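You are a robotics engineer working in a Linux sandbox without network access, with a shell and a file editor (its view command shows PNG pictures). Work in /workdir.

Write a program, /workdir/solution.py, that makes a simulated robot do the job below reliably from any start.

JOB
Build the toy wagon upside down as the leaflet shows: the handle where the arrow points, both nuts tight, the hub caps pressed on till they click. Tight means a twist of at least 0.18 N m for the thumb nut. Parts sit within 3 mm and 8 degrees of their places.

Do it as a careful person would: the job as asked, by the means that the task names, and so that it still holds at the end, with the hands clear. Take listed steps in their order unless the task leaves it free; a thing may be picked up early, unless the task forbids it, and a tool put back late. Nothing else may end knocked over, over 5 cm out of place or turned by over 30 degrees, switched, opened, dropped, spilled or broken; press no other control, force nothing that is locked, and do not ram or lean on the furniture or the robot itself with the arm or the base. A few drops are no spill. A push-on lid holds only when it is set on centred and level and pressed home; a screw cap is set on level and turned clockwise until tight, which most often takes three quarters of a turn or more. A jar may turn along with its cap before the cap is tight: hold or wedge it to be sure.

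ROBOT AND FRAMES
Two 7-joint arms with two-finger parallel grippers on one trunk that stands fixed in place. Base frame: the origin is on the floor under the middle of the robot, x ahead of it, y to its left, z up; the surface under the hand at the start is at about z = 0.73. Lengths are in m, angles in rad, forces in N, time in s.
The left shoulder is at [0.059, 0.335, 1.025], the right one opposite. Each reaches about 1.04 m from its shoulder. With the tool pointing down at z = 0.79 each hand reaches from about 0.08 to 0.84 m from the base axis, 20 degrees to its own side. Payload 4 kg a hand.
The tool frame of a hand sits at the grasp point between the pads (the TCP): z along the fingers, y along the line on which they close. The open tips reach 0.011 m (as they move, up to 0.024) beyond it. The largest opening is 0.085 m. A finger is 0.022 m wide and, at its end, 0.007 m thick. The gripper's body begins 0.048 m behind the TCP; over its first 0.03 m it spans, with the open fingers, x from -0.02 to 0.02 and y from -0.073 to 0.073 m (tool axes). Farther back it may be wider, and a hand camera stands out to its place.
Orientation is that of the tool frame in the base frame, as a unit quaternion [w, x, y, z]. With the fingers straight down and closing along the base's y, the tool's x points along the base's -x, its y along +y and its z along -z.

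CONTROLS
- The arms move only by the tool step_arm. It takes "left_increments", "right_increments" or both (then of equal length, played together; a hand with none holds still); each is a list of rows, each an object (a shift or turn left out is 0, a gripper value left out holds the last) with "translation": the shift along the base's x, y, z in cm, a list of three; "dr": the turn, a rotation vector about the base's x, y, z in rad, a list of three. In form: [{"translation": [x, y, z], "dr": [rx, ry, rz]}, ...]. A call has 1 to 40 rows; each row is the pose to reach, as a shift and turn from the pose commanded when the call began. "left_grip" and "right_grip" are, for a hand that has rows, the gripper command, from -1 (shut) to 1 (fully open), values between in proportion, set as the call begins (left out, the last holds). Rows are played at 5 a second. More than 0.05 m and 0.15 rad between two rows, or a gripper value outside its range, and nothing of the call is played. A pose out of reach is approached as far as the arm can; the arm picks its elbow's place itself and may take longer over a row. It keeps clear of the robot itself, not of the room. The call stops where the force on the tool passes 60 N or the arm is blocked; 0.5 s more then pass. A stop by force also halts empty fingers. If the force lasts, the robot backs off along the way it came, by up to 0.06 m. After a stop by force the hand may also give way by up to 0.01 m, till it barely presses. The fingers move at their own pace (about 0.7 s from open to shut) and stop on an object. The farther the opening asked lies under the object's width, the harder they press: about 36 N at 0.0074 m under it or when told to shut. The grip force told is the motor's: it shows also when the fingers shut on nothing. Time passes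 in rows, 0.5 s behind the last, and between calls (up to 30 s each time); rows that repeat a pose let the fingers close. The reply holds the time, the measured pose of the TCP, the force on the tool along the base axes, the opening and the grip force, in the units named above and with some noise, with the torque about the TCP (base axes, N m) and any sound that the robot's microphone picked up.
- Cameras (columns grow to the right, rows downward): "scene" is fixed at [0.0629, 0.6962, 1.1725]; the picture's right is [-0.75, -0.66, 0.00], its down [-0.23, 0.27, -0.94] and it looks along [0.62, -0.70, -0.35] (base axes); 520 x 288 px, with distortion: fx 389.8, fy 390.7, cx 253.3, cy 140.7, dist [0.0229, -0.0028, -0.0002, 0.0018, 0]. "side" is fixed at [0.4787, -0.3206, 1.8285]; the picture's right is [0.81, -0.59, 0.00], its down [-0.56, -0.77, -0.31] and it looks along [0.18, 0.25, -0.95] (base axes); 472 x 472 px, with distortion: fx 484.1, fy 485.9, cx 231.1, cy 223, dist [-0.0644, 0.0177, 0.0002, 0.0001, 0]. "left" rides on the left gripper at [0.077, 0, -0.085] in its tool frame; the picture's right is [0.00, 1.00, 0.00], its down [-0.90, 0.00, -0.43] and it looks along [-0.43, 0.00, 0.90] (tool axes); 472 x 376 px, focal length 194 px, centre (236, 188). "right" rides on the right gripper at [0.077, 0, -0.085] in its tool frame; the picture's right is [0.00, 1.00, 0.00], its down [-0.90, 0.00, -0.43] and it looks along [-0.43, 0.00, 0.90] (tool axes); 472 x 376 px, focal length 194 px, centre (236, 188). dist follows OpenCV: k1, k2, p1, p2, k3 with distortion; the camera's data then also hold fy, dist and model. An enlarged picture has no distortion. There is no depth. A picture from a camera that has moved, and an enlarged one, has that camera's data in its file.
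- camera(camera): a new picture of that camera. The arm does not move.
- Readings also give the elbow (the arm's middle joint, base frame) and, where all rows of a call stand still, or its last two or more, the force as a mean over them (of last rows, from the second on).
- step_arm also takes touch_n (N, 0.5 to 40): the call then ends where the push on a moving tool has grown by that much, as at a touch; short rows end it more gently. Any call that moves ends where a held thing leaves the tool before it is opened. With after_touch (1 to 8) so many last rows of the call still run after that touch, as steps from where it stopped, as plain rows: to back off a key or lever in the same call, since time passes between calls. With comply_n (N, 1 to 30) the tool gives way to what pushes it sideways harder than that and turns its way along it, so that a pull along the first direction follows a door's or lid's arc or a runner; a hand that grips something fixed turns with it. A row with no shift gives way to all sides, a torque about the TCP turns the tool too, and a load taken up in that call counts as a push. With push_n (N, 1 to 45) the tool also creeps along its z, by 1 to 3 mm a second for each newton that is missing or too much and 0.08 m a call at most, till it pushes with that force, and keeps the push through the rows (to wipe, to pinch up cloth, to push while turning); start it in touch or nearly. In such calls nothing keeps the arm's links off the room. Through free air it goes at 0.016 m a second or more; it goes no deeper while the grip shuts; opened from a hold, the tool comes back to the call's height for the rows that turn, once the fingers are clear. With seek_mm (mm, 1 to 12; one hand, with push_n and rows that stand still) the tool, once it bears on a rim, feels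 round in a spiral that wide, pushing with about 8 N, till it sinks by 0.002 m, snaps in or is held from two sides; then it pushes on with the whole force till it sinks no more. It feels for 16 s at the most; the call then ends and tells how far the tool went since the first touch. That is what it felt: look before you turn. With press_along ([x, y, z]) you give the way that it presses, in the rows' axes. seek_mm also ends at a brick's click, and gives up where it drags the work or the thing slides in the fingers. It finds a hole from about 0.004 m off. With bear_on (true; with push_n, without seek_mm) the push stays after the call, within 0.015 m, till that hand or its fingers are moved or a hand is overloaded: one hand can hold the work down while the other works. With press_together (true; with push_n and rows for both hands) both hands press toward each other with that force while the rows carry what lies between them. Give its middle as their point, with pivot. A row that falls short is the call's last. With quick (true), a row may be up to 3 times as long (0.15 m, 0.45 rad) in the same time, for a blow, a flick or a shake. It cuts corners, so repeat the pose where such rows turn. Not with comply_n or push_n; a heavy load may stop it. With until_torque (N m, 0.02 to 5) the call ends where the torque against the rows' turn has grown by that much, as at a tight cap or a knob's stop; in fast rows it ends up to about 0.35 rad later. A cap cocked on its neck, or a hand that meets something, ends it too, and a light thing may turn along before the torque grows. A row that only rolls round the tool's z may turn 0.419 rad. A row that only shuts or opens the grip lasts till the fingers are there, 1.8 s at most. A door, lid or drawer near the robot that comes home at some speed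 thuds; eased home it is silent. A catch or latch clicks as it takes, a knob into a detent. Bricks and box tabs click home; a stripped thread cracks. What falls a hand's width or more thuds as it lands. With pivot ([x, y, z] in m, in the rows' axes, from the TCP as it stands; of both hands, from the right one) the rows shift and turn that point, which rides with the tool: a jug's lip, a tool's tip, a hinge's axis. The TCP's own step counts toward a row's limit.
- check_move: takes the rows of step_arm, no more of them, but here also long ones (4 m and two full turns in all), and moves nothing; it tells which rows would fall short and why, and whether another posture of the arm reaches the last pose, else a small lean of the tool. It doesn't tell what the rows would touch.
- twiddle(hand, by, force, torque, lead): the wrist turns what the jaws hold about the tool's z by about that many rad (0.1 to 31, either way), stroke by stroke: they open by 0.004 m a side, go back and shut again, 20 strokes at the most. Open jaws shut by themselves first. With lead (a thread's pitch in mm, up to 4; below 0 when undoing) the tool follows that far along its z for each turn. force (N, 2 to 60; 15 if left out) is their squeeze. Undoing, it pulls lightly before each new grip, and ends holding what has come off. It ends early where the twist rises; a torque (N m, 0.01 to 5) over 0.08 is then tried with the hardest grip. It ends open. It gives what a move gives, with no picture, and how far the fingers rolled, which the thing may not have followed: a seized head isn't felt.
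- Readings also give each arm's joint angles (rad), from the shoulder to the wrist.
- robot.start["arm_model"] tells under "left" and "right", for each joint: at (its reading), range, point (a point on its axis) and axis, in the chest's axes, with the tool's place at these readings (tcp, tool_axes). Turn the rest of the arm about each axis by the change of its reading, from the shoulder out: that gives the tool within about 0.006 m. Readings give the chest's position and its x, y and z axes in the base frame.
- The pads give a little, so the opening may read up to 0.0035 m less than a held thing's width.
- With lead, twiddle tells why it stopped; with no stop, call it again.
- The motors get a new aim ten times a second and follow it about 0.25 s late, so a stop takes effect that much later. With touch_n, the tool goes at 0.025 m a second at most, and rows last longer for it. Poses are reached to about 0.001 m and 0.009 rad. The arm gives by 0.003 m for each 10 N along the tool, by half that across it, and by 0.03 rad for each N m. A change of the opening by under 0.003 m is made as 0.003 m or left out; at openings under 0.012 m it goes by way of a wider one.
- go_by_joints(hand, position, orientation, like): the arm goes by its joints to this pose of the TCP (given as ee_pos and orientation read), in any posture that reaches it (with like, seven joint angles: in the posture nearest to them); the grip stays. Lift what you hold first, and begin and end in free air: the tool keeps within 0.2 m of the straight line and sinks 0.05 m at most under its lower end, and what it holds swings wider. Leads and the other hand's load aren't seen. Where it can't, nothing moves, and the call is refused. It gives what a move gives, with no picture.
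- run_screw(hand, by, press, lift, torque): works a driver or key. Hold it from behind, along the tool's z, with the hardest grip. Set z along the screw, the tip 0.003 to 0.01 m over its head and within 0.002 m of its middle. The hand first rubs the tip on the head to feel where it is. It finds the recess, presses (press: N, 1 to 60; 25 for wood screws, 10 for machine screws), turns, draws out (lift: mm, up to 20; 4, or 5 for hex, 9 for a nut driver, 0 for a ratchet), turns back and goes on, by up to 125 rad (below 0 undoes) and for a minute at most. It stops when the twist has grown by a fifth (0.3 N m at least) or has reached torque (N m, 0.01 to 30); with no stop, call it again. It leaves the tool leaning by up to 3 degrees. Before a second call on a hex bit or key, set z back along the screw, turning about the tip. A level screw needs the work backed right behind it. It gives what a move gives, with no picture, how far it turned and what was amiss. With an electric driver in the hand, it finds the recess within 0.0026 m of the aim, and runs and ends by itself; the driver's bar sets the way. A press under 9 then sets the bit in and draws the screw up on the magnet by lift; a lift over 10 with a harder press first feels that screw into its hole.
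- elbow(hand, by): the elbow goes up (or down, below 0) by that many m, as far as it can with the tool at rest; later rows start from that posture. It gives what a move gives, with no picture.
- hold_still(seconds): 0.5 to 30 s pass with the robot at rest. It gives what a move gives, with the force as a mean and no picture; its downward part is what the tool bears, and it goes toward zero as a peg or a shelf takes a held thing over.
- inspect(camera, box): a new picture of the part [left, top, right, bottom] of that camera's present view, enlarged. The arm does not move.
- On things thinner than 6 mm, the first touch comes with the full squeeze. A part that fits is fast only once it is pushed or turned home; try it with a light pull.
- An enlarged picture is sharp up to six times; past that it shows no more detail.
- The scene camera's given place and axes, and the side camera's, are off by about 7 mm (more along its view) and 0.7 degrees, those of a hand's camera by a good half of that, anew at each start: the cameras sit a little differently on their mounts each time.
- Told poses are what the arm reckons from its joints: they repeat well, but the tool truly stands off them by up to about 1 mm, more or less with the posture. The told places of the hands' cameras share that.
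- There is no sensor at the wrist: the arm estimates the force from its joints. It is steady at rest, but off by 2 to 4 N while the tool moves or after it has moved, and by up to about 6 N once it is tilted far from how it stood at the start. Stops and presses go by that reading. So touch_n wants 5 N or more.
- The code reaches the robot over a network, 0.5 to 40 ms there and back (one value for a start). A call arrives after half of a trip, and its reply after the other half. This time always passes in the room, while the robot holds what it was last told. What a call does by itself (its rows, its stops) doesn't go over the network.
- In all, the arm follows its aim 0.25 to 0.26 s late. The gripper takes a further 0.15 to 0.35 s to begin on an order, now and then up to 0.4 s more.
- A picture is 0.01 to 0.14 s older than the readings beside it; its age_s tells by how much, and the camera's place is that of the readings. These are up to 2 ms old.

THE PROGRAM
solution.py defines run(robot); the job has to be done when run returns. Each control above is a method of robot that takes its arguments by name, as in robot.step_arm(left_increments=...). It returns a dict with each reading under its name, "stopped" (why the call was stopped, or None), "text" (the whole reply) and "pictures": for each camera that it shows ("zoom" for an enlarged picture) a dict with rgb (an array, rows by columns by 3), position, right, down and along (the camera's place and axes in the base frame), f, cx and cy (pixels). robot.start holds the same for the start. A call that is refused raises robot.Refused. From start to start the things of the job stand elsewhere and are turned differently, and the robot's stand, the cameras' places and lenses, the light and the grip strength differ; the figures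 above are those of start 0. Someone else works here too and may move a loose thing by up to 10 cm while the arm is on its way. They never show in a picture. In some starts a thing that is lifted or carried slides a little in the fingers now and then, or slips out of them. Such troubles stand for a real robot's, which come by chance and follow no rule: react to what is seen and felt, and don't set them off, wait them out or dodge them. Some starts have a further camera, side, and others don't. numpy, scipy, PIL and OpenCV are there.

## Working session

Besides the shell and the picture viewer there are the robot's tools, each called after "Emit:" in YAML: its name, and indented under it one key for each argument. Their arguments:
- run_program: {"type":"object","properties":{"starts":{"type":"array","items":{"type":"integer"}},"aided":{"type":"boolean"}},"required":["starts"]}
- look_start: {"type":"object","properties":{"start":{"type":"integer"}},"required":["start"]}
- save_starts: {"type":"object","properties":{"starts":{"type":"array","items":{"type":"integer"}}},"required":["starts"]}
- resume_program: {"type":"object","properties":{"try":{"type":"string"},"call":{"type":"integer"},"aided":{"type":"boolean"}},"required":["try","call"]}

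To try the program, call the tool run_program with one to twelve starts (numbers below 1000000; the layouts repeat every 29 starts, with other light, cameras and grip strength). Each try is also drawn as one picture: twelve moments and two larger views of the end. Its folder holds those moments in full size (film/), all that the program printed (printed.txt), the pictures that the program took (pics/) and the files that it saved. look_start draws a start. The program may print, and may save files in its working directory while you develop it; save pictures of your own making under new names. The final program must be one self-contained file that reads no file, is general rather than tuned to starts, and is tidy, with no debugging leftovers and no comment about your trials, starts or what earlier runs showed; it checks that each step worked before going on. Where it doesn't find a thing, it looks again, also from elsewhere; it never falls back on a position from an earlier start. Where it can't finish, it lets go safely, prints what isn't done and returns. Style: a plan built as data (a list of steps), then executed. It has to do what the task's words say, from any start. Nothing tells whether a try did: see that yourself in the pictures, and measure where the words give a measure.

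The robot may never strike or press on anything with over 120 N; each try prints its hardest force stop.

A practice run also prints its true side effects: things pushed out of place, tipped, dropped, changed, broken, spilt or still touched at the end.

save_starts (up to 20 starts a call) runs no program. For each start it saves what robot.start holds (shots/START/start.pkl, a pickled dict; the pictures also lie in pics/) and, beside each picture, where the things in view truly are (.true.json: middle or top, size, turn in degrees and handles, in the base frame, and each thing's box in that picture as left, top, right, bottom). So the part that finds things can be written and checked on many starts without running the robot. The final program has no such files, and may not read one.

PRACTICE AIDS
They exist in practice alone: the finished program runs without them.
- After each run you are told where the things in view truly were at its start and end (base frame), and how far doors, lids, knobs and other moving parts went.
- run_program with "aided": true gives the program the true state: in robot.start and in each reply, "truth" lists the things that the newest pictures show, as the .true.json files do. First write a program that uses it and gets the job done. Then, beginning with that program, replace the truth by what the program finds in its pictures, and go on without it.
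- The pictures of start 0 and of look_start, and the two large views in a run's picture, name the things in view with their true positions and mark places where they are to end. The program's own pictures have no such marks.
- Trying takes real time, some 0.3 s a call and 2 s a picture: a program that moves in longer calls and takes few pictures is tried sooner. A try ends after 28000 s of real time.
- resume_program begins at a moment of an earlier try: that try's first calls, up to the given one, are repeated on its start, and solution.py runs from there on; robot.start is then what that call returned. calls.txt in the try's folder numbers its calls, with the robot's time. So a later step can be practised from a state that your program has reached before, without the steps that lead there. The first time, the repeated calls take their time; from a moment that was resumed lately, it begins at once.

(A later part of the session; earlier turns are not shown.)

```bash
cd /workdir && cat dev/10_math.py dev/40_arm.py dev/50_cell.py
```

```text
"""Builds the toy wagon upside down, in the leaflet's order, with both arms.

Everything is found with the two hand cameras: colour patches say roughly where a
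part is, and its edges, fitted to the enlarged picture, say exactly where.
"""
from collections import namedtuple
from contextlib import suppress
from itertools import product

import cv2
import numpy as np
from scipy.ndimage import gaussian_filter1d, map_coordinates
from scipy.optimize import least_squares
from scipy.spatial.transform import Rotation

MM = 0.001
X, Y, Z = np.eye(3)


# ---------------------------------------------------------------- frames

def vec(*values):
    return np.array(values, float)


def mm(*values):
    return vec(*values) * MM


def norm(v):
    return float(np.linalg.norm(v))


def unit(v):
    return v / np.maximum(np.linalg.norm(v, axis=-1, keepdims=True), 1e-12)


def wrap(angle):
    return (angle + np.pi) % (2 * np.pi) - np.pi


def turn(rotvec):
    return Rotation.from_rotvec(rotvec).as_matrix()


def rotvec(matrix):
    return Rotation.from_matrix(matrix).as_rotvec()


def bearing(v):
    return float(np.arctan2(v[1], v[0]))


def level(angle):
    return vec(np.cos(angle), np.sin(angle), 0)


def angle_between(a, b):
    return float(np.arccos(np.clip(unit(a) @ unit(b), -1, 1)))


class Pose:
    """A place p and axes R (columns)."""

    def __init__(self, p=(0, 0, 0), R=np.eye(3)):
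        self.p, self.R = np.array(p, float), np.array(R, float)

    def __mul__(self, other):
        return Pose(self.at(other.p), self.R @ other.R)

    def inverse(self):
        return Pose(-self.p @ self.R, self.R.T)

    def at(self, points):
        return np.asarray(points) @ self.R.T + self.p

    def local(self, points):
        return (np.asarray(points) - self.p) @ self.R

    def shifted(self, shift):
        return Pose(self.p + shift, self.R)

    def nudged(self, twist):
        """Shifted and turned along its own axes."""
        return self * Pose(twist[:3], turn(twist[3:6]))

    def turned(self, rotation, about):
        R = turn(rotation)
        return Pose(about + R @ (self.p - about), R @ self.R)

    x = property(lambda self: self.R[:, 0])
    y = property(lambda self: self.R[:, 1])
    z = property(lambda self: self.R[:, 2])
    yaw = property(lambda self: bearing(self.R[:, 0]))


def upright(p, yaw=0.0):
    return Pose(p, turn(yaw * Z))


# ---------------------------------------------------------------- the arms

UPPER_ARM, FOREARM, WRIST = 0.421, 0.314, 0.309   # the last from the wrist to the grasp point
REACH = 0.724                   # farthest from shoulder to wrist
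OPEN, PAD = 85 * MM, 11 * MM    # widest opening; half a finger's width
ELBOW_UP = vec(0, 0.07, 0, 1.93, 0, 0.67, 0)   # joint angles of a parked arm
FINGERS_DOWN = np.diag([1.0, -1.0, -1.0])
HAND_CAMERA = Pose(vec(0.077, 0, -0.085), np.array([[0, -0.9026, -0.4305], [1, 0, 0], [0, -0.4305, 0.9026]]))


class Trouble(Exception):
    """A step did not go as it should; it may be tried again after a new look."""


def tool_axes(heading, lean=0.0, bank=0.0):
    """Tool axes with the camera toward heading; lean raises the camera, bank tips the fingers sideways."""
    return turn(heading * Z) @ turn(bank * X) @ turn(-lean * Y) @ FINGERS_DOWN


def tip_depth(opening):
    """How far the finger tips reach beyond the grasp point."""
    return np.sqrt(0.0571 ** 2 - (opening / 2 - 0.0048) ** 2) - 0.0325


def finger_boxes(opening):
    tip, y = tip_depth(opening), opening / 2
    parts = [(PAD, y, y + 0.0075, tip - 0.01, tip), (PAD, y, y + 0.011, tip - 0.038, tip - 0.01),
             (0.0135, y + 0.003, y + 0.026, tip - 0.06, tip - 0.037), (0.02, y, y + 0.036, -0.05, tip - 0.058)]
    return [Box(vec(-x, s * y0, z0), vec(x, s * y1, z1)) for x, y0, y1, z0, z1 in parts for s in (1, -1)]


PALM = mm_box((-20, -73, -100), (20, 73, -48))
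HAND_BOXES = [PALM, mm_box((-58, -45, -300), (45, 45, -85)), mm_box((40, -14, -125), (105, 14, -83)),
              mm_box((0, -50, -195), (90, 50, -150))]


def clearance(tool, opening, cloud):
    """The least gap between the hand and a cloud of points or, but for the finger tips, the table."""
    boxes = finger_boxes(opening) + HAND_BOXES
    lowest = [tool.at(box.corners())[:, 2].min() - TABLE for box in (boxes[:2] + boxes[4:])]
    if min(lowest[:2]) < 0:
        return -1.0
    near = tool.local(cloud)
    near = near[np.all((near > (-0.09, -0.11, -0.33)) & (near < (0.135, 0.11, 0.055)), axis=1)]
    gaps = [box.distance(near).min() for box in boxes] if len(near) else []
    return min(gaps + [min(lowest[2:]) - 5 * MM, 0.03])


class Arm:
    """One arm with its gripper and its camera."""

    def __init__(self, cell, name):
        self.cell, self.name, self.side = cell, name, SIDES[name]
        self.shoulder = vec(0.059, 0.335 * self.side, 1.025)
        self.park = Pose(vec(0.515, 0.3 * self.side, 1.04), tool_axes(0, 0.47))
        self.lens = View(cell.robot.start['pictures'][name])   # serves to foresee what the camera will show
        self.mount, self.gain, self.calibrated = np.zeros(6), np.ones(3), False
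        self.load = None  # the part in the fingers, posed in the tool's frame
        self.source = None  # where that part was taken from
        self.width = 0.0  # how far it held the fingers open
        self.bias = np.zeros(3)  # how far off this arm's camera sees the wagon when parked

    def reading(self, name):
        return self.cell.readings[f'{self.name}_{name}']

    @property
    def pose(self):
        w, x, y, z = self.reading('orientation')
        return Pose(self.reading('ee_pos'), Rotation.from_quat([x, y, z, w]).as_matrix())

    @property
    def opening(self):
        return self.reading('grip_width')

    @property
    def force(self):
        return vec(*self.reading('ft_force'))

    @property
    def cloud(self):
        return np.concatenate([box.moved(self.pose).surface(12 * MM) for box in finger_boxes(self.opening) + HAND_BOXES])

    def attitude(self, pose):
        """Heading, lean and bank of the tool; the heading is counted within the wrist's range."""
        middle = bearing(pose.p - WRIST * pose.z - self.shoulder)
        heading = middle + wrap(bearing(pose.y) + np.pi / 2 - middle)
        bank = -np.arcsin(np.clip(pose.y[2], -1, 1))
        x = pose.x @ tool_axes(heading, 0, bank)
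        return vec(heading, np.arctan2(-x[2], x[0]), bank)

    def wrist_joints(self, pose):
        """Roll, bend and twist of the wrist at a pose, with the elbow up and a little out."""
        to_wrist = pose.p - WRIST * pose.z - self.shoulder
        span, along = norm(to_wrist), unit(to_wrist)
        hinge = turn(-0.25 * self.side * along) @ unit(np.cross(Z, along))
        dip = np.arccos(np.clip((span ** 2 + FOREARM ** 2 - UPPER_ARM ** 2) / (2 * span * FOREARM), -1, 1))
        forearm = turn(dip * hinge) @ along
        bend = unit(np.cross(forearm, pose.z))
        return (np.arctan2(np.cross(hinge, bend) @ forearm, hinge @ bend), angle_between(forearm, pose.z),
                np.arctan2(bend @ pose.x, -bend @ pose.y))

    def ease(self, pose):
        """How easily the arm takes a pose: 1 at best, below 0 if it can't."""
        wrist = pose.p - WRIST * pose.z
        span = norm(wrist - self.shoulder)
        if not 0.3 < span < REACH or pose.z[2] > -0.3:
            return -1.0
        roll, bend, twist = self.wrist_joints(pose)
        return min(1.0, (REACH - span) / 0.03, (self.side * wrist[1] + 0.08) / 0.08,
                   (1.25 - angle_between(pose.z, -Z)) / 0.2, (2.2 - abs(roll)) / 0.4,
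                   (bend - 0.2) / 0.2, (1.95 - bend) / 0.2, (2.6 - abs(twist)) / 0.4)

    def path(self, start, end, spacing):
        """Poses from start to end, at most spacing apart; in a wide turn the tool leans as it suits the arm."""
        first, last = self.attitude(start), self.attitude(end)
        if norm(rotvec(end.R @ start.R.T)) < 0.3:
            last[0] = first[0] + wrap(last[0] - first[0])
        options = []
        for dip in (0.0, 0.2, 0.4, -0.3, -0.6):
            count = int(max(norm(end.p - start.p) / spacing, (norm(last - first) + 2 * abs(dip)) / 0.11)) + 1
            poses = [Pose(start.p + t * (end.p - start.p), tool_axes(*(first + t * (last - first) - 4 * t * (1 - t) * dip * Y)))
                     for t in np.arange(1, count + 1) / count]
            strained = abs(last[0] - first[0]) > 0.8 and sum(self.ease(pose) < -0.1 for pose in poses)
            if not strained:
                return poses
            options.append((strained / count, poses))
        return min(options, key=lambda option: option[0])[1]

    def is_at(self, pose):
        return norm(self.pose.p - pose.p) < 5 * MM and norm(rotvec(self.pose.R @ pose.R.T)) < 0.05

    def rows(self, poses):
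        start = self.pose
        return {f'{self.name}_increments': [
            {'translation': list(100 * (pose.p - start.p)), 'dr': list(rotvec(pose.R @ start.R.T))} for pose in poses]}

    def play(self, poses, grip=None, **options):
        if grip is not None:
            options[f'{self.name}_grip'] = float(np.clip(2 * grip / OPEN - 1, -1, 1))
        return self.cell.call('step_arm', **self.rows(poses), **options)

    def move(self, target, speed=0.2):
        """Goes straight to a pose, and raises Trouble if it doesn't get there."""
        for _ in range(4):
            poses = self.path(self.pose, target, speed / 5)
            stopped = self.play(poses[:39] + poses[:39][-1:])['stopped']
            if stopped:
                raise Trouble(f'the {self.name} arm was {stopped}')
            if self.is_at(target):
                return
            if len(poses) < 40:
                self.cell.call('elbow', hand=self.name, by=0.15)
        raise Trouble(f'the {self.name} arm did not get to its pose')

    def creep(self, *targets, touch=8.0, step=4 * MM):
        """Goes slowly, and so more exactly, through some poses; tells whether a touch stopped it twice."""
        poses = [pose for start, end in zip((self.pose,) + targets, targets) for pose in self.path(start, end, step)]
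        for force in (touch, touch + 3):   # a light touch may be no more than the joints' friction
            if not self.play(poses + poses[-1:], touch_n=force)['stopped']:
                return False
            poses = poses[np.argmin([norm(pose.p - self.pose.p) for pose in poses]):]
        return True

    def straighten(self):
        """Parks the arm, from free air, with its elbow up; the elbow wanders as the arm works."""
        if not self.is_at(self.park) or np.abs(self.reading('joint angles') - ELBOW_UP).max() > 0.35:
            x, y, z, w = Rotation.from_matrix(self.park.R).as_quat()
            self.cell.call('go_by_joints', hand=self.name, position=list(self.park.p),
                           orientation=[w, x, y, z], like=list(ELBOW_UP))

    def grip(self, opening):
        self.play([self.pose] * 6, grip=opening)

    def look(self, points=None, box=None, margin=8 * MM):
        """An enlarged picture of some points, or of a box in the camera's view."""
        if box is None:
            self.lens.camera = self.pose * HAND_CAMERA
            pixels = self.lens.project(points)
            pad = margin * self.lens.scale(points.mean(axis=0)) + 4
            low, high = pixels.min(axis=0) - pad, pixels.max(axis=0) + pad
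            span = np.clip(np.max((high - low) / self.lens.size), 1 / 6, 1) * self.lens.size
            low = np.clip((low + high - span) / 2, 0, self.lens.size - span)
            box = [*low, *(low + span)]
        reply = self.cell.robot.inspect(camera=self.name, box=[int(round(b)) for b in box])
        return View(reply['pictures']['zoom'], self.mount, self.gain)

    def aimed_at(self, point, heading, lean, distance, up=0.6, side=0.0):
        """The tool pose whose camera sees a point at a distance, up and side radians off the tool's z."""
        R = tool_axes(heading, lean)
        ray = R @ unit(vec(-np.sin(up), np.tan(side), np.cos(up)))
        return Pose(point - distance * ray - R @ HAND_CAMERA.p, R)



# ---------------------------------------------------------------- the work cell

ON_TABLE = vec(6 * MM, 6 * MM, 0.4 * MM, 0.004, 0.004, 0.1)   # how far off a thing on the table may be
LEANING = vec(6 * MM, 6 * MM, 3 * MM, 0.1, 0.1, 0.1)          # the same for one that may lean on something
GOOD_FIT = 0.62                                               # least share of edge points that must agree


def gap_to(thing, cloud, enough=0.03):
    """The least gap between a thing and a cloud of points, up to enough."""
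    near = cloud[np.linalg.norm(cloud - thing.middle, axis=1) < thing.kind.radius + enough]
    return min([box.distance(near).min() for box in thing.boxes if len(near)] + [enough])


class Cell:
    """The robot, and what it knows of the things on the table."""

    def __init__(self, robot):
        self.robot, self.readings = robot, robot.start
        self.arms = [Arm(self, name) for name in SIDES]
        self.bed = None
        self.things = []   # loose parts and fixtures
        self.misses = []   # things that were not there when a hand came for them
        self.fitted = []   # steps whose part is on the wagon
        self.fast = set()  # steps whose nut was felt to be tight, or whose cap was heard to click
        self.clicks = 0

    def call(self, name, **arguments):
        try:
            self.readings = getattr(self.robot, name)(**arguments)
        except self.robot.Refused as refusal:
            raise Trouble(f'the robot refused: {refusal}') from None
        self.clicks += any(word in str(self.readings.get('heard')) for word in ('snap', 'click'))
        for arm in self.arms:
            if arm.load and (arm.opening < arm.width - 5 * MM or 'left the tool' in str(self.readings['stopped'])):
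                kind, arm.load = arm.load.kind, None
                raise Trouble(f'the {kind.name} slipped out of the fingers')
        return self.readings

    def other(self, arm):
        return self.arms[arm is self.arms[0]]

    def wagon(self):
        return [Thing(BED, self.bed)] + [Thing(step.kind, self.bed * step.slot) for step in self.fitted] if self.bed else []

    def cloud(self, but=None):
        return np.concatenate([np.zeros((1, 3))] + [thing.cloud for thing in self.wagon() + self.things if thing is not but])

    def room(self, arm, tool, cloud):
        """The least gap that the hand and its load would have at a pose."""
        gap = clearance(tool, arm.opening, cloud)
        if arm.load:
            load = Thing(arm.load.kind, tool * arm.load.pose)
            gap = min(gap, gap_to(load, cloud), load.cloud[:, 2].min() - TABLE)
        return gap

    def travel(self, arm, target):
        """Goes up, across and down to a pose, no higher than it takes to clear everything."""
        cloud, start = np.concatenate([self.cloud(), self.other(arm).cloud]), arm.pose
        for height in np.arange(min(start.p[2], target.p[2]), 1.1, 0.01):
            up, over = (pose.shifted(max(height - pose.p[2], 0) * Z) for pose in (start, target))
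            if all(self.room(arm, pose, cloud) > 10 * MM for pose in [up] + arm.path(up, over, 0.012)):
                break
        if up.p[2] > start.p[2]:
            arm.move(up, 0.1)
        arm.move(over)
        if over.p[2] > target.p[2]:
            arm.move(target, 0.1)

    def park(self, arm):
        if self.bed and not arm.is_at(arm.park):
            self.travel(arm, arm.park)
        arm.straighten()

    def screens(self, arm, tool):
        """What may hide things from the hand's camera."""
        boxes = finger_boxes(arm.opening) + [PALM] + (arm.load.boxes if arm.load else [])
        return [box.grown(1.5 * MM).moved(tool) for box in boxes]

    def neighbours(self, thing):
        """The bulk of the other things that stand near a thing."""
        others = [other for other in self.wagon() + self.things
                  if (other.kind is thing.kind) * 0.012 <= norm(other.middle - thing.middle) < other.kind.radius + 0.12]
        return [box for other in others for box in other.boxes]

    def in_sight(self, arm, tool, points, boxes):
        """The share of points that the hand's camera would show from a tool pose, past some boxes."""
        arm.lens.camera, arm.lens.screens = tool * HAND_CAMERA, self.screens(arm, tool) + boxes
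        return float(np.mean(arm.lens.shows(points)))

    def picture(self, arm, points, margin, boxes=()):
        view = arm.look(points, margin=margin)
        view.screens = self.screens(arm, arm.pose) + list(boxes)
        return view


def flat(pose):
    """The nearest pose that stands on the table."""
    return upright(vec(*pose.p[:2], TABLE), pose.yaw)


def own_spread(kind, spread, R=np.eye(3)):
    """How far a part may be off along and about its own axes, from a spread along the axes that R takes it to.
    A round part's turn about its axis can't be seen, so it is not fitted."""
    spread = np.sqrt(spread.reshape(2, 3) ** 2 @ R ** 2).ravel()
    return spread * (1, 1, 1, 1, 1, 1e-3) if kind.drum is not None else spread


def lying_spread(kind, pose):
    settled = kind is not WHEEL and np.abs(angle_between(pose.z, Z) - vec(*kind.tilts)).min() < 0.03
    return own_spread(kind, ON_TABLE if settled else LEANING, pose.R)


def outline_points(shape, pose):
    return pose.at(np.concatenate([edge.points for edge in shape(Z)]))


# Views of the arrow that tell a camera's mount error: heading, lean, up and side, for the left hand.
CALIBRATION = [(0.35, 0.3, 0.1, 0.45), (0.35, 0.0, 0.55, 0.45), (-0.8, 0.3, 0.55, -0.45),
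               (-1.57, 0.7, 0.1, -0.45), (-2.4, 0.0, 0.1, -0.45), (-2.4, 0.0, 0.55, 0.0)]
APART = [vec(x, 0, z) for z in (0, 0.02, 0.04) for x in (0, -0.02, -0.04, -0.06)]


def calibrate(cell, arm):
    """Finds how the hand's camera truly sits on its mount, from several views of the bed's arrow."""
    views, matches = [], []
    for heading, lean, up, side in CALIBRATION:
        tool = arm.aimed_at(cell.bed.at(DECK * Z), heading * arm.side, lean, 0.2, up, side * arm.side)
        tool = next((pose for pose in (tool.shifted(shift) for shift in APART)
                     if arm.ease(pose) > 0 and cell.room(arm, pose, cell.cloud()) > 20 * MM), None)
        if tool is None:
            continue
        cell.travel(arm, tool)
        view = cell.picture(arm, cell.bed.at(ARROW), 18 * MM)
        fit = fit_shape([view], bed_edges, cell.bed, vec(0.01, 0.01, 0.01, 0.02, 0.02, 0.05), 18 * MM)
        if fit.support > 0.7 and fit.count > 60:
            views.append(view)
            matches.append(match_edges(view, bed_edges, fit.pose, 3))
    if len(views) < 5:
        raise Trouble(f'the {arm.name} camera got too few views of the arrow')

    def bed_at(x):
        return cell.bed.nudged(vec(x[6], x[7], 0, 0, 0, x[8]))

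    def errors(x):
        own = x[9:].reshape(-1, 4)   # each view's own small shift, and its glare
        return np.concatenate([misfit(view, match, bed_at(x), glare, view.told.nudged(x[:6]).shifted(shift)) * match.found
                               for view, match, (*shift, glare) in zip(views, matches, own)]
                              + [0.7 * (own / vec(0.3 * MM, 0.3 * MM, 0.3 * MM, GLARE)).ravel()])

    x = least_squares(errors, np.zeros(9 + 4 * len(views)), x_scale='jac', loss='soft_l1').x
    if np.abs(x[9:].reshape(-1, 4)[:, :3]).max() > 2.5 * MM:
        raise Trouble('the bed moved while it was being looked at')
    arm.mount, arm.calibrated, cell.bed = x[:6], True, bed_at(x)
```

```bash
cd /workdir && cat dev/20_vision.py dev/harness.py dev/x5.py
```

```text
# ---------------------------------------------------------------- pictures and edge fitting

CHANNELS = {
    'light': vec(0.4, 0.35, 0.25),
    'green': vec(-0.6, 1.0, -0.4),
    'warm': vec(0.8, 0.2, -1.0),
    'red': vec(1.0, -1.0, 0.0),
}
GLARE = 0.5  # pixels by which bright areas may spread into dark ones


class View:
    """A picture, with the pose of its camera corrected by the camera's mount error."""

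    def __init__(self, picture, mount=np.zeros(6), gain=np.ones(3)):
        self.rgb = picture['rgb'].astype(np.float32) * gain.astype(np.float32)
        self.f = picture['f']
        self.centre = vec(picture['cx'], picture['cy']) - 0.5
        self.size = vec(*self.rgb.shape[1::-1])
        axes = np.stack([picture['right'], picture['down'], picture['along']], axis=1)
        self.told = Pose(picture['position'], Rotation.from_matrix(axes).as_matrix())
        self.camera = self.told.nudged(mount)
        self.screens = []
        self.channels = {}

    def project(self, points, camera=None):
        q = (camera or self.camera).local(points)
        return q[..., :2] / np.maximum(q[..., 2:], 1e-3) * self.f + self.centre

    def on_level(self, pixels, height):
        q = (np.asarray(pixels, float) - self.centre) / self.f
        rays = np.concatenate([q, np.ones_like(q[..., :1])], axis=-1) @ self.camera.R.T
        return self.camera.p + rays * (height - self.camera.p[2]) / np.minimum(rays[..., 2:], -1e-3)

    def scale(self, point):
        """Pixels per metre at a point."""
        return self.f / max(self.camera.local(point)[2], 0.02)

    def shows(self, points):
        """Which points lie in the picture and are not behind one of its screens (boxes)."""
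        pixels = self.project(points)
        seen = np.all((pixels > 3) & (pixels < self.size - 4), axis=-1)
        seen &= self.camera.local(points)[..., 2] > 0.02
        for box in self.screens:
            seen &= ~box.hides(self.camera.p, points)
        return seen

    def covered(self, boxes):
        """A mask of the pixels that some boxes fill."""
        mask = np.zeros(self.rgb.shape[:2], np.uint8)
        for box in boxes:
            cv2.fillConvexPoly(mask, cv2.convexHull(np.clip(self.project(box.corners()), -9999, 9999).astype(np.int32)), 1)
        return mask > 0

    def sample(self, channel, pixels):
        if channel not in self.channels:
            plane = self.rgb @ CHANNELS[channel].astype(np.float32)
            self.channels[channel] = cv2.GaussianBlur(plane, (0, 0), 0.8)
        return map_coordinates(self.channels[channel], [pixels[..., 1], pixels[..., 0]], order=1, mode='nearest')

    def contrast(self, edge, pixels, fall):
        """How well the picture agrees with an edge; fall gives the drop in values sampled across it."""
        if edge.channel:
            return edge.sign * fall(self.sample(edge.channel, pixels))
        return np.linalg.norm([fall(self.sample(channel, pixels)) for channel in ('light', 'green', 'warm')], axis=0)


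class Box:
    """A solid block, given by a pose and its lower and upper bounds along that pose's axes."""

    def __init__(self, low, high, pose=Pose()):
        self.low, self.high, self.pose = np.minimum(low, high), np.maximum(low, high), pose

    def moved(self, pose):
        return Box(self.low, self.high, pose * self.pose)

    def grown(self, margin):
        return Box(self.low - margin, self.high + margin, self.pose)

    def corners(self):
        return self.pose.at(list(product(*zip(self.low, self.high))))

    def distance(self, points):
        """Distance of points from the block, below zero inside it."""
        q = self.pose.local(points)
        d = np.maximum(self.low - q, q - self.high)
        return np.linalg.norm(np.maximum(d, 0), axis=-1) + np.minimum(d.max(axis=-1), 0)

    def surface(self, spacing):
        ticks = [np.linspace(a, b, int((b - a) / spacing) + 2) for a, b in zip(self.low, self.high)]
        grid = np.stack(np.meshgrid(*ticks), axis=-1).reshape(-1, 3)
        return self.pose.at(grid[np.any((grid == self.low) | (grid == self.high), axis=1)])

    def hides(self, eye, points):
        start = self.pose.local(eye)
        way = self.pose.local(points) - start
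        way = np.where(np.abs(way) < 1e-9, 1e-9, way)
        a, b = (self.low - start) / way, (self.high - start) / way
        return np.maximum(np.minimum(a, b).max(axis=-1), 0) < np.minimum(np.maximum(a, b).min(axis=-1), 1)


# Points on an edge, its direction and its outward direction there, which of them face the camera,
# the colour channel that falls (sign 1) or rises (-1) outward (None for any), and how ragged it is.
Edge = namedtuple('Edge', 'points along out facing channel sign ragged', defaults=(0.0,))
Match = namedtuple('Match', 'points pixels normals found glare slack')


class Fit(namedtuple('Fit', 'pose support count')):
    """A fitted pose, the share of its visible edge points that agree with the pictures, and their number."""
    merit = property(lambda self: self.count * (2 * self.support - 1))


def line(a, b, out, channel, sign=1, facing=True, count=14):
    a, b = np.asarray(a, float), np.asarray(b, float)
    points = a + np.outer(np.linspace(0.1, 0.9, count), b - a)
    same = np.ones((count, 1))
    return Edge(points, same * unit(b - a), same * out, np.full(count, facing), channel, sign)


def circle(radius, height, channel, sign=1, facing=True, count=48):
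    """A circle round the z axis."""
    angles = np.arange(count) * 2 * np.pi / count
    out = np.stack([np.cos(angles), np.sin(angles), 0 * angles], axis=1)
    points = out * radius + height * Z
    return Edge(points, np.cross(Z, out), out, np.full(count, facing), channel, sign)


def block_outline(low, high, eye, channel, spacing=5 * MM, glancing=0.0):
    """The edges of a block that make its outline as seen from eye. Those of a face that is seen at less
    than a glancing angle are left out, as it may show black."""
    edges = []
    for k in range(3):
        i, j = (k + 1) % 3, (k + 2) % 3
        for si, sj in product((-1, 1), repeat=2):
            a = np.array(low, float)
            a[i], a[j] = (high if si > 0 else low)[i], (high if sj > 0 else low)[j]
            b = a.copy()
            b[k] = high[k]
            back, front = sorted((si * (eye[i] - a[i]), sj * (eye[j] - a[j])))
            out = si * np.eye(3)[i] + sj * np.eye(3)[j]
            count = int(np.clip((high[k] - low[k]) / spacing, 8, 26))
            edges.append(line(a, b, out, channel, facing=back <= 0 < front - glancing * norm(eye - a), count=count))
    return edges


def lathe_outline(profile, eye, channel, sign=1):
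    """The outline of a turned, convex shape as seen from eye; profile lists the radius and height of its rims."""
    radii, heights = np.transpose(profile)
    edges = []
    for radius, height in profile:
        rim = circle(radius, height, channel, sign)
        normal = unit(np.cross(rim.along, rim.points - eye))
        normal *= np.sign(np.sum(normal * (rim.points - heights.mean() * Z), axis=1, keepdims=True))
        extent = np.max(np.outer(np.hypot(*normal.T[:2]), radii) + np.outer(normal[:, 2], heights), axis=1)
        edges.append(rim._replace(out=normal, facing=np.sum(normal * rim.points, axis=1) > extent - 0.02 * MM))
    radius, apart = radii.max(), norm(eye[:2])
    low, high = heights[radii == radius]
    for side in (-1, 1):
        out = level(bearing(eye) + side * np.arccos(min(radius / max(apart, 1e-9), 1)))
        edges.append(line(out * radius + low * Z, out * radius + high * Z, out, channel, sign,
                          apart > 3 * radius, count=8))
    return edges


def ragged(edges, by):
    return [edge._replace(ragged=edge.ragged + by) for edge in edges]


def placed(edges, pose):
    return [e._replace(points=pose.at(e.points), along=e.along @ pose.R.T, out=e.out @ pose.R.T) for e in edges]


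def edge_pixels(view, pose, edge):
    """An edge's points in the picture, with their outward normals and whether they show."""
    points = pose.at(edge.points)
    pixels = view.project(points)
    along = view.project(pose.at(edge.points + 1e-4 * edge.along)) - pixels
    out = view.project(pose.at(edge.points + 1e-4 * edge.out)) - pixels
    normals = unit(along[:, ::-1] * (1, -1))
    normals *= np.sign(np.sum(normals * out, axis=1, keepdims=True))
    seen = edge.facing & (np.linalg.norm(along, axis=1) > 0.2e-4 * view.scale(pose.p))
    return pixels, normals, seen & view.shows(points) if seen.any() else seen


def match_edges(view, shape, pose, reach):
    """Searches across each edge of a shape, up to reach pixels, for the step in the picture."""
    parts = []
    for edge in shape(pose.local(view.camera.p)):
        slack = edge.ragged * view.scale(pose.p)
        steps = np.arange(-reach - slack - 2, reach + slack + 2.01, 0.5)
        pixels, normals, seen = edge_pixels(view, pose, edge)
        pixels, normals = pixels[seen], normals[seen]
        fall = view.contrast(edge, pixels[:, None] + steps[:, None] * normals[:, None],
                             lambda values: -2 * gaussian_filter1d(values, 1.5, axis=1, order=1, mode='nearest'))
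        before, here, after = fall[:, 2:-4], fall[:, 3:-3], fall[:, 4:-2]
        peaks = np.where((here >= before) & (here > after), here, 0)
        best = np.argmax(peaks * np.exp(-0.7 * (steps[3:-3] / (reach + slack)) ** 2), axis=1)
        a, b, c = (v[np.arange(len(best)), best] for v in (before, here, after))
        offset = steps[3:-3][best] + 0.25 * np.clip((a - c) / np.minimum(a - 2 * b + c, -1e-9), -1, 1)
        found = peaks[np.arange(len(best)), best] > 2.5
        glare = np.full(len(best), edge.sign if edge.channel == 'light' else 0)
        parts.append((edge.points[seen], pixels + offset[:, None] * normals, normals, found, glare, np.full(len(best), slack)))
    return Match(*(np.concatenate(column) for column in zip(*parts)))


def misfit(view, match, pose, glare, camera=None):
    """How many pixels each matched point lies off its edge, if bright areas spread by glare pixels;
    on a ragged edge a pixel counts for less."""
    apart = view.project(pose.at(match.points), camera) - match.pixels
    return (np.sum(apart * match.normals, axis=1) + glare * match.glare) / (1 + match.slack / 1.3)


def slide_to_edges(view, shape, poses, reach):
    """Slides a shape across the picture from each of some poses; returns the pose where its edges agree best."""
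    scale = view.scale(poses[0].p)
    ticks = np.linspace(-reach * scale, reach * scale, 2 * int(min(reach * scale / 1.5, 14)) + 3)
    shifts = np.stack(np.meshgrid(ticks, ticks), axis=-1).reshape(-1, 1, 2)
    gap = max(1.5, ticks[1] - ticks[0])
    best = (-np.inf, poses[0])
    for pose in poses:
        score = np.zeros(len(shifts))
        for edge in shape(pose.local(view.camera.p)):
            pixels, normals, seen = edge_pixels(view, pose, edge)
            at, across = pixels[seen][::2] + shifts, gap * normals[seen][::2]
            fall = view.contrast(edge, np.stack([at - across, at + across]), lambda values: values[0] - values[1])
            score += np.tanh(fall / 30).sum(axis=1)
        k = np.argmax(score)
        if score[k] > best[0]:
            best = (score[k], pose.shifted(view.camera.R[:, :2] @ shifts[k, 0] / scale))
    return best[1]


def fit_shape(views, shape, prior, spread, reach=4 * MM):
    """The pose in which a shape's edges lie on the pictures' edges; spread holds how far prior may be off
    along and about its own axes."""
    spread = np.append(spread, GLARE)
    first = slide_to_edges(views[0], shape, [prior], reach) if reach else prior
    twist = np.concatenate([prior.local(first.p), rotvec(prior.R.T @ first.R), [0]])
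    for pixels in (9, 5, 3, 2):
        matches = [match_edges(view, shape, prior.nudged(twist), pixels) for view in views]
        found = np.concatenate([match.found for match in matches])
        if found.sum() < 8:
            return Fit(prior, 0.0, len(found))

        def errors(twist):
            pose = prior.nudged(twist)
            return np.concatenate([misfit(view, match, pose, twist[6]) for view, match in zip(views, matches)])

        for _ in range(4):
            error = errors(twist)
            slope = np.stack([(errors(twist + 1e-6 * e) - error) / 1e-6 for e in np.eye(7)], axis=1)
            weight = 0.5 * found / (1 + (error / (0.25 * pixels)) ** 2)
            twist = twist - np.linalg.solve(slope.T @ (weight[:, None] * slope) + np.diag(spread ** -2),
                                            slope.T @ (weight * error) + twist / spread ** 2)
    return Fit(prior.nudged(twist), float(np.mean(found & (np.abs(errors(twist)) < 1.3))), len(found))



# ================================================================ development harness
import pickle, time, traceback, sys, os
np.set_printoptions(precision=1, suppress=True, linewidth=220)
_H = dict(calls=0, fits=[], t0=time.time(), truth={}, checkpoints=[], surveys=[], cell=None, cpu0=time.process_time())
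def note(*a):
    with open('out.txt', 'a') as f: f.write(' '.join(str(x) for x in a) + '\n')
def mmv(v): return np.round(np.asarray(v) * 1000, 1)
def swivel(r, h):
    w, x, y, z = r[h + '_orientation']; P = Pose(r[h + '_ee_pos'], Rotation.from_quat([x, y, z, w]).as_matrix()); S = vec(.059, .335 * SIDES[h], 1.025)
    u = unit(P.p - WRIST * P.z - S); e = np.array(r[h + '_elbow']) - S; out = unit(np.cross(Z, u)); up = np.cross(u, out); q = r[h + '_joint angles']
    _H.setdefault('joints', []).append((_H['calls'], h, q, P.p, P.R))
    return 'sw %.1f q %.1f %.1f %.1f' % (np.arctan2(e @ out * SIDES[h], e @ up), *q[4:])
class Spy:
    def __init__(s, r): s._r = r; s.start = r.start; s.Refused = r.Refused
    def __getattr__(s, name):
        def f(**k):
            _H['calls'] += 1; _H.setdefault('wall0', time.strftime('%H:%M:%S'))
            t1 = time.time(); r = getattr(s._r, name)(**k); t1 = time.time() - t1
            if r.get('truth') is not None: _H['last_truth'] = r['truth']
            if 'left_ee_pos' in r:
                hs = [h for h in SIDES if h + '_increments' in k or k.get('hand') == h] or list(SIDES)
                extra = {a: b for a, b in r.items() if a not in STD and 'allow' not in a and 'mean' not in a and 'still press' not in a and not a.startswith('stopped')}
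                opts = {a: (np.round(b, 2) if isinstance(b, (float, list)) else b) for a, b in k.items() if 'incr' not in a and a not in ('hand', 'position', 'orientation', 'like', 'touch_n')}
                fr = sys._getframe(1); names = []
                while fr and len(names) < 6: names.append(fr.f_code.co_name); fr = fr.f_back
                who = next((n for n in names if n not in ('call', 'play', 'move', 'creep', 'grip', 'wrapped')), '')
                for h in hs:
                    note(f"  #{_H['calls']} {r['time']:.0f}s {who} {name if name != 'step_arm' else len(k[h + '_increments'])} {h[0]}", mmv(r[h + '_ee_pos']), 'F', np.array(r[h + '_ft_force']),
                         'Tz %.2f' % r[h + '_ft_torque'][2] if name == 'twiddle' or 'push_n' in k or 'until_torque' in k else '', swivel(r, h), 'w %.1f/%.0f' % (1000 * r[h + '_grip_width'], r[h + '_gripper_force']), opts or '', str(r['stopped'] or '').replace('the force on the tool changed by as much as was asked; the commanded pose now lies on the row\'s line, as far along as the tool got', 'TOUCH').replace('stopped in row', 'row'), extra or '', 'REAL %.0f' % t1 if t1 > 8 else '')
            return r
        return f
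STD = {'time', 'text', 'stopped', 'pictures', 'truth', 'chest position', 'chest axes'} | {f'{h}_{k}' for h in SIDES for k in ('ee_pos', 'orientation', 'ft_force', 'ft_torque', 'grip_width', 'gripper_force', 'joint angles', 'elbow')}
def pack(view):
    return dict(jpg=cv2.imencode('.png', np.clip(view.rgb, 0, 255).round().astype('u1'))[1], f=view.f, centre=view.centre, told=(view.told.p, view.told.R), camera=(view.camera.p, view.camera.R),
                screens=[(b.low, b.high, b.pose.p, b.pose.R) for b in view.screens])
_fit_shape = fit_shape
def fit_shape(views, shape, prior, spread, reach=4 * MM):
    fit = _fit_shape(views, shape, prior, spread, reach)
    fr = sys._getframe(1); names = []
    while fr and len(names) < 6: names.append(fr.f_code.co_name); fr = fr.f_back
    if 'identify' in names or 'examine' in names:
        _H['last_fits'] = _H.get('last_fits', []) + [(views, fit)]
        return fit
    who = next((n for n in names if n not in ('close_look', 'grasp', 'sight', 'wrapped')), '')
    _H['fits'].append(dict(view=pack(views[0]), shape=shape.__name__, prior=(prior.p, prior.R), pose=(fit.pose.p, fit.pose.R), spread=spread, reach=reach, support=fit.support, who=who, call=_H['calls'], truth=_H.get('last_truth')))
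    note(f"  fit{len(_H['fits']) - 1} {who} {shape.__name__} sup {fit.support:.2f} n {fit.count} at", mmv(fit.pose.p), 'd', mmv(fit.pose.p - prior.p), 'dr', np.degrees(rotvec(fit.pose.R @ prior.R.T)))
    return fit
def traced(name, show=lambda *a, **k: ''):
    fn = globals()[name]
    def wrapped(*a, **k):
        note(f"{name} {show(*a, **k)} [#{_H['calls']} cpu {time.process_time() - _H['cpu0']:.0f} real {time.time() - _H['t0']:.0f}]")
        try: return fn(*a, **k)
        except Trouble as e:
            if not getattr(e, 'noted', 0): note('TROUBLE', name, e); e.noted = 1
            raise
    globals()[name] = wrapped
def show_transfer(cell, t):
    a = lambda p: np.round(t.arm.attitude(p * t.hold.tool), 2).tolist()
    return f"{t.arm.name} {t.thing.kind.name} {mmv(t.pose.p)} {a(t.pose)} -> {mmv(t.target.p)} {a(t.target)} score {t.score:.2f}"
def checkpoint(cell, step):
    _H['cell'] = cell
    _H['checkpoints'].append(dict(call=_H['calls'], step=str(step), mounts=[a.mount.tolist() for a in cell.arms], gains=[a.gain.tolist() for a in cell.arms], cal=[a.calibrated for a in cell.arms],
                                  bed=[*cell.bed.p.tolist(), cell.bed.yaw], fitted=[PLAN.index(s) for s in cell.fitted], fixtures=[(t.kind.name, t.pose.p.tolist(), t.pose.yaw) for t in cell.things if t.kind not in HOLDS]))
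    return step
_examine = examine
def examine(cell, step):
    _H['last_fits'] = []; r = _examine(cell, step); views, fit = max(_H['last_fits'], key=lambda e: e[1].support); place = cell.bed * step.slot
    _H.setdefault('exams', []).append(dict(views=[pack(v) for v in views], step=PLAN.index(step), on=step in cell.fitted, bed=(cell.bed.p, cell.bed.R), pose=(fit.pose.p, fit.pose.R), support=fit.support, truth=_H.get('last_truth')))
    note(f"  exam{len(_H['exams']) - 1} {step} on={step in cell.fitted} sup {fit.support:.2f} n {fit.count} off", mmv(place.local(fit.pose.p)), np.degrees(rotvec(place.R.T @ fit.pose.R)))
    return r
def truth_things(T):
    out = []
    for t in T:
        c, yaw, n = np.array(t['centre']), np.radians(t['yaw']), t['name']
        foot = vec(c[0], c[1], t['foot_top_z'][0])
        if n == 'wagon bed': out.append(Thing(BED, upright(foot, wrap(yaw + np.pi / 2))))
        if n == 'axle beam': out.append(Thing(BEAM, upright(foot, yaw)))
        if n == 'wagon handle': out.append(Thing(HANDLE, upright(foot - 0.0717 * level(yaw + np.pi / 2), yaw + np.pi / 2)))
        if n == 'thick washer': out.append(Thing(WASHER, upright(foot)))
        if n == 'thumb nut': out.append(Thing(NUT, upright(foot)))
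        if n == 'hub cap': out.append(Thing(CAP, upright(foot)))
        if n == 'wagon wheel':
            z = level(yaw + np.pi / 2)
            out.append(Thing(WHEEL, Pose(c, np.stack([Z, np.cross(z, Z), z], axis=1)) if t['tilt'] > 45 else upright(c)))
        if n == 'hub cap' and t['tilt'] > 45: out[-1].pose = upright(c)
    return out
def truth_survey(cell):
    found = []
    for arm in cell.arms: cell.park(arm) if cell.bed else None
    for arm in cell.arms:
        left = 56 if arm.side < 0 else 126
        v = arm.look(box=[left, 0, left + 290, 231]); T = _H['last_truth']
        _H['surveys'].append(dict(view=pack(v), arm=arm.name, truth=T, fitted=[PLAN.index(s) for s in cell.fitted], opening=arm.opening, tool=(arm.pose.p, arm.pose.R)))
        if cell.bed:
            f = _fit_shape([v], bed_edges, next(t.pose for t in truth_things(T) if t.kind is BED), ON_TABLE); arm.seen = f.pose.p
        found += [t for t in truth_things(T) if not any(t.kind is o.kind and norm(t.pose.p - o.pose.p) < .003 for o in found)]
    cell.bed = next(t.pose for t in found if t.kind is BED)
    for arm in cell.arms: arm.bias = getattr(arm, 'seen', cell.bed.p) - cell.bed.p
    note('  bias', [mmv(a.bias).tolist() for a in cell.arms], 'tilted', [(t['name'], t['centre'], t['yaw'], t['tilt']) for s in _H['surveys'][-2:] for t in s['truth'] if t['centre'][2] < .77 and t['tilt'] > 3 and not (t['name'] == 'wagon wheel' and t['centre'][2] > .762)])
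    note('  truth on wagon', [(t.kind.name, mmv(cell.bed.local(t.pose.p)).tolist()) for t in found if t.kind is not BED and t.pose.p[2] > .765], 'bed', mmv(cell.bed.p), round(np.degrees(cell.bed.yaw)))
    fixtures = [t for t in cell.things if t.kind not in HOLDS]
    if not fixtures:
        for kind, fix, side in ((WHEEL, RACK, 1), (WHEEL, RACK, -1), (WASHER, STAND, 0)):
            a, b = [t.pose.p for t in found if t.kind is kind and t.pose.p[1] * side >= 0]
            fixtures.append(Thing(fix, upright(vec(*(a + b)[:2] / 2, TABLE), bearing(b - a))))
    cell.things = fixtures + [t for t in found if t.kind is not BED and t.pose.p[2] < .768]
def restore(cell, c):
    for a, m, g, k in zip(cell.arms, c['mounts'], c['gains'], c['cal']): a.mount, a.gain, a.calibrated = np.array(m), np.array(g), k
    cell.bed = upright(c['bed'][:3], c['bed'][3]); cell.fitted = [PLAN[i] for i in c['fitted']]; cell.fast = set(cell.fitted)
    cell.things = [Thing(globals()[n.upper()], upright(p, y)) for n, p, y in c['fixtures']]
_Cell = Cell
def Cell(robot):
    if RESUME:
        robot.start = dict(robot.start); robot.start['pictures'] = {h: robot.camera(camera=h)['pictures'][h] for h in SIDES}
        robot.start.update({k: v for k, v in robot.hold_still(seconds=0.5).items() if k != 'pictures'})
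    cell = _H['cell'] = _Cell(robot)
    if RESUME: restore(cell, RESUME)
    return cell
_run = run
def run(robot):
    if RESUME: _H['calls'] = RESUME['call']
    try: (globals().get('experiment') or _run)(Spy(robot))
    except Exception: note(traceback.format_exc()); print(traceback.format_exc()[-150:])
    finally:
        note('END', _H.get('wall0'), time.strftime('%H:%M:%S'), 'calls', _H['calls'], 'cpu %.0f real %.0f' % (time.process_time() - _H['cpu0'], time.time() - _H['t0']))
        pickle.dump({k: _H[k] for k in ('fits', 'checkpoints', 'surveys', 'joints', 'exams', 'ids') if k in _H}, open('log.pkl', 'wb'))
_identify, _overview, _survey = identify, overview, survey
def identify(cell, seed, kind):
    _H['last_fits'] = []; r = _identify(cell, seed, kind); views, fit = next((e for e in _H['last_fits'] if r and e[1].pose is r.pose), None) or max(_H['last_fits'], key=lambda e: e[1].merit)
    _H.setdefault('ids', []).append(dict(view=pack(views[0]), kind=kind.name, ok=bool(r), pose=(fit.pose.p, fit.pose.R), support=fit.support, count=fit.count, strength=seed.strength, call=_H['calls']))
    if not r or fit.support < .8 or seed.strength == 1: note(f"  id{len(_H['ids']) - 1} {kind.name} {'ok' if r else 'NO'} {seed.arm.name[0]} s {seed.strength:.2f} sup {fit.support:.2f}/{fit.count} at", mmv(fit.pose.p), 'tilt %.2f' % angle_between(fit.pose.z, Z))
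    return r
def overview(arm):
    r = _overview(arm); _H['seen'] = _H.get('seen', []) + (_H.get('last_truth') or [])
    _H['surveys'].append(dict(view=pack(r[0]), arm=arm.name, truth=_H.get('last_truth'), fitted=[PLAN.index(s) for s in arm.cell.fitted], opening=arm.opening, tool=(arm.pose.p, arm.pose.R), mount=arm.mount, call=_H['calls']))
    return r
def survey(cell):
    _H['seen'] = []; n, m = len(_H['surveys']), len(_H.get('ids', []))
    try: _survey(cell)
    finally:
        odd = []
        for t in cell.wagon()[:1] + cell.things:
            c = [o for o in _H['seen'] if o['name'].endswith(t.kind.name)]; tilt = np.degrees(angle_between(t.pose.z, Z))
            mid = t.pose.at((t.kind.cloud.min(0) + t.kind.cloud.max(0)) / 2) if t.kind is HANDLE else t.middle
            if c:
                o = min(c, key=lambda o: norm(vec(*o['centre']) - mid)); d = 1000 * norm((vec(*o['centre']) - mid)[:2])
                if d > 3.5 or abs(tilt - o['tilt']) > 8: odd.append('ODD %s %s err %.0f tilt %.0f/%.0f' % (t.kind.name, mmv(mid), d, tilt, o['tilt']))
            if t.kind in HOLDS and abs(tilt - np.degrees(t.kind.tilts[0])) > 8: odd.append('TILTED %s %s %.0f' % (t.kind.name, mmv(mid), tilt))
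        gone = {l.kind.name: missing(cell, l) for l in LOOKS if missing(cell, l)}
        if cell.bed: note(f"  ov{n} x{(len(_H['surveys']) - n) // 2} ids {len(_H.get('ids', [])) - m} bed", mmv(cell.bed.p[:2]), '%.1f' % np.degrees(cell.bed.yaw), 'bias', mmv(cell.arms[0].bias), 'MISSING %s' % gone if gone and all(a.calibrated for a in cell.arms) else '', *odd,
                          *(['leaflet %s %.2f' % (mmv(t.pose.p[:2]), t.pose.yaw) for t in cell.things if t.kind is LEAFLET] if n == 0 else []))
if TRUTH_SURVEY: survey = truth_survey
traced('pick', show_transfer); traced('fit_part', checkpoint)
for _n in ('calibrate', 'slide_bed', 'set_down', 'line_up', 'survey', 'recover', 'mend', 'review', 'haul'): traced(_n)
if FAST:
    def tighten(cell, arm, step):
        let_go(arm); cell.fast.add(step)
    _is_home = is_home
    def is_home(cell, step, pose): return pose is not None if step.kind is NUT else _is_home(cell, step, pose)

# drops on purpose, to test the recovery
_INJ = dict(rows=None, todo=None)
_getattr = Spy.__getattr__
def _inj_getattr(s, name):
    f = _getattr(s, name)
    def g(**k):
        cell = _H['cell']; arm = cell and next((a for a in cell.arms if a.load and a.name + '_increments' in k), None)
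        if name != 'step_arm' or not arm or _INJ['rows'] is None or arm.name + '_grip' in k: return f(**k)
        key = arm.name + '_increments'; rows = k[key]; n = max(_INJ['rows'], 0)
        if n >= len(rows): _INJ['rows'] -= len(rows); return f(**k)
        _INJ['rows'] = None; zero = dict(translation=[0, 0, 0], dr=[0, 0, 0]); base = rows[n - 1] if n else zero
        if n: f(**{key: rows[:n]})
        rest = [{a: list(np.subtract(r[a], base[a])) for a in r} for r in (rows[n:] + rows[-1:] * 3)[:4]]
        r = f(**{key: rest, arm.name + '_grip': 2 * (arm.opening + 0.006) / OPEN - 1})
        note('TROUBLE INJECTED drop of', arm.load.kind.name, 'at', mmv(r[arm.name + '_ee_pos'])); _INJ['dropped'] = arm.load.kind.name
        return f(**{key: [zero] * 5, arm.name + '_grip': -1.0})
    return g
Spy.__getattr__ = _inj_getattr
_take_part = take_part
def take_part(cell, step):
    t = _take_part(cell, step)
    if step in _INJ['todo']: _INJ['todo'].remove(step); _INJ['rows'] = int(_INJ['rng'].integers(0, 16))
    return t
_survey2 = survey
def survey(cell):
    _survey2(cell); n = _INJ.pop('dropped', None)
    if n: note('TROUBLE LIES', sorted({(tuple(t['centre']), t['tilt']) for t in _H['seen'] if t['name'].endswith(n)}))
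def experiment(robot):
    rng = _INJ['rng'] = np.random.default_rng(int(1e4 * robot.start['left_ee_pos'][0]))
    of = lambda *kinds: [s for s in PLAN if s.kind in kinds]
    _INJ['todo'] = [g[i] for g, n in ((of(BEAM, HANDLE), 1), (of(WASHER), 1), (of(NUT), 1), (of(WHEEL), 1), (of(CAP), 2)) for i in rng.choice(len(g), n, replace=False)]
    cell = Cell(robot)
    for step in PLAN:
        needs = {CAP: Step(WHEEL, step.end, step.side), NUT: Step(WASHER, step.end), WASHER: Step(HANDLE if step.end == 'front' else BEAM, step.end), BEAM: None}.get(step.kind, Step(BEAM, step.end))
        if needs and needs not in cell.fitted: continue
        accomplish(cell, step)
        if step not in cell.fitted: note('TROUBLE GAVE UP', step)
ATTEMPTS = 4
def print(*a): pass
```

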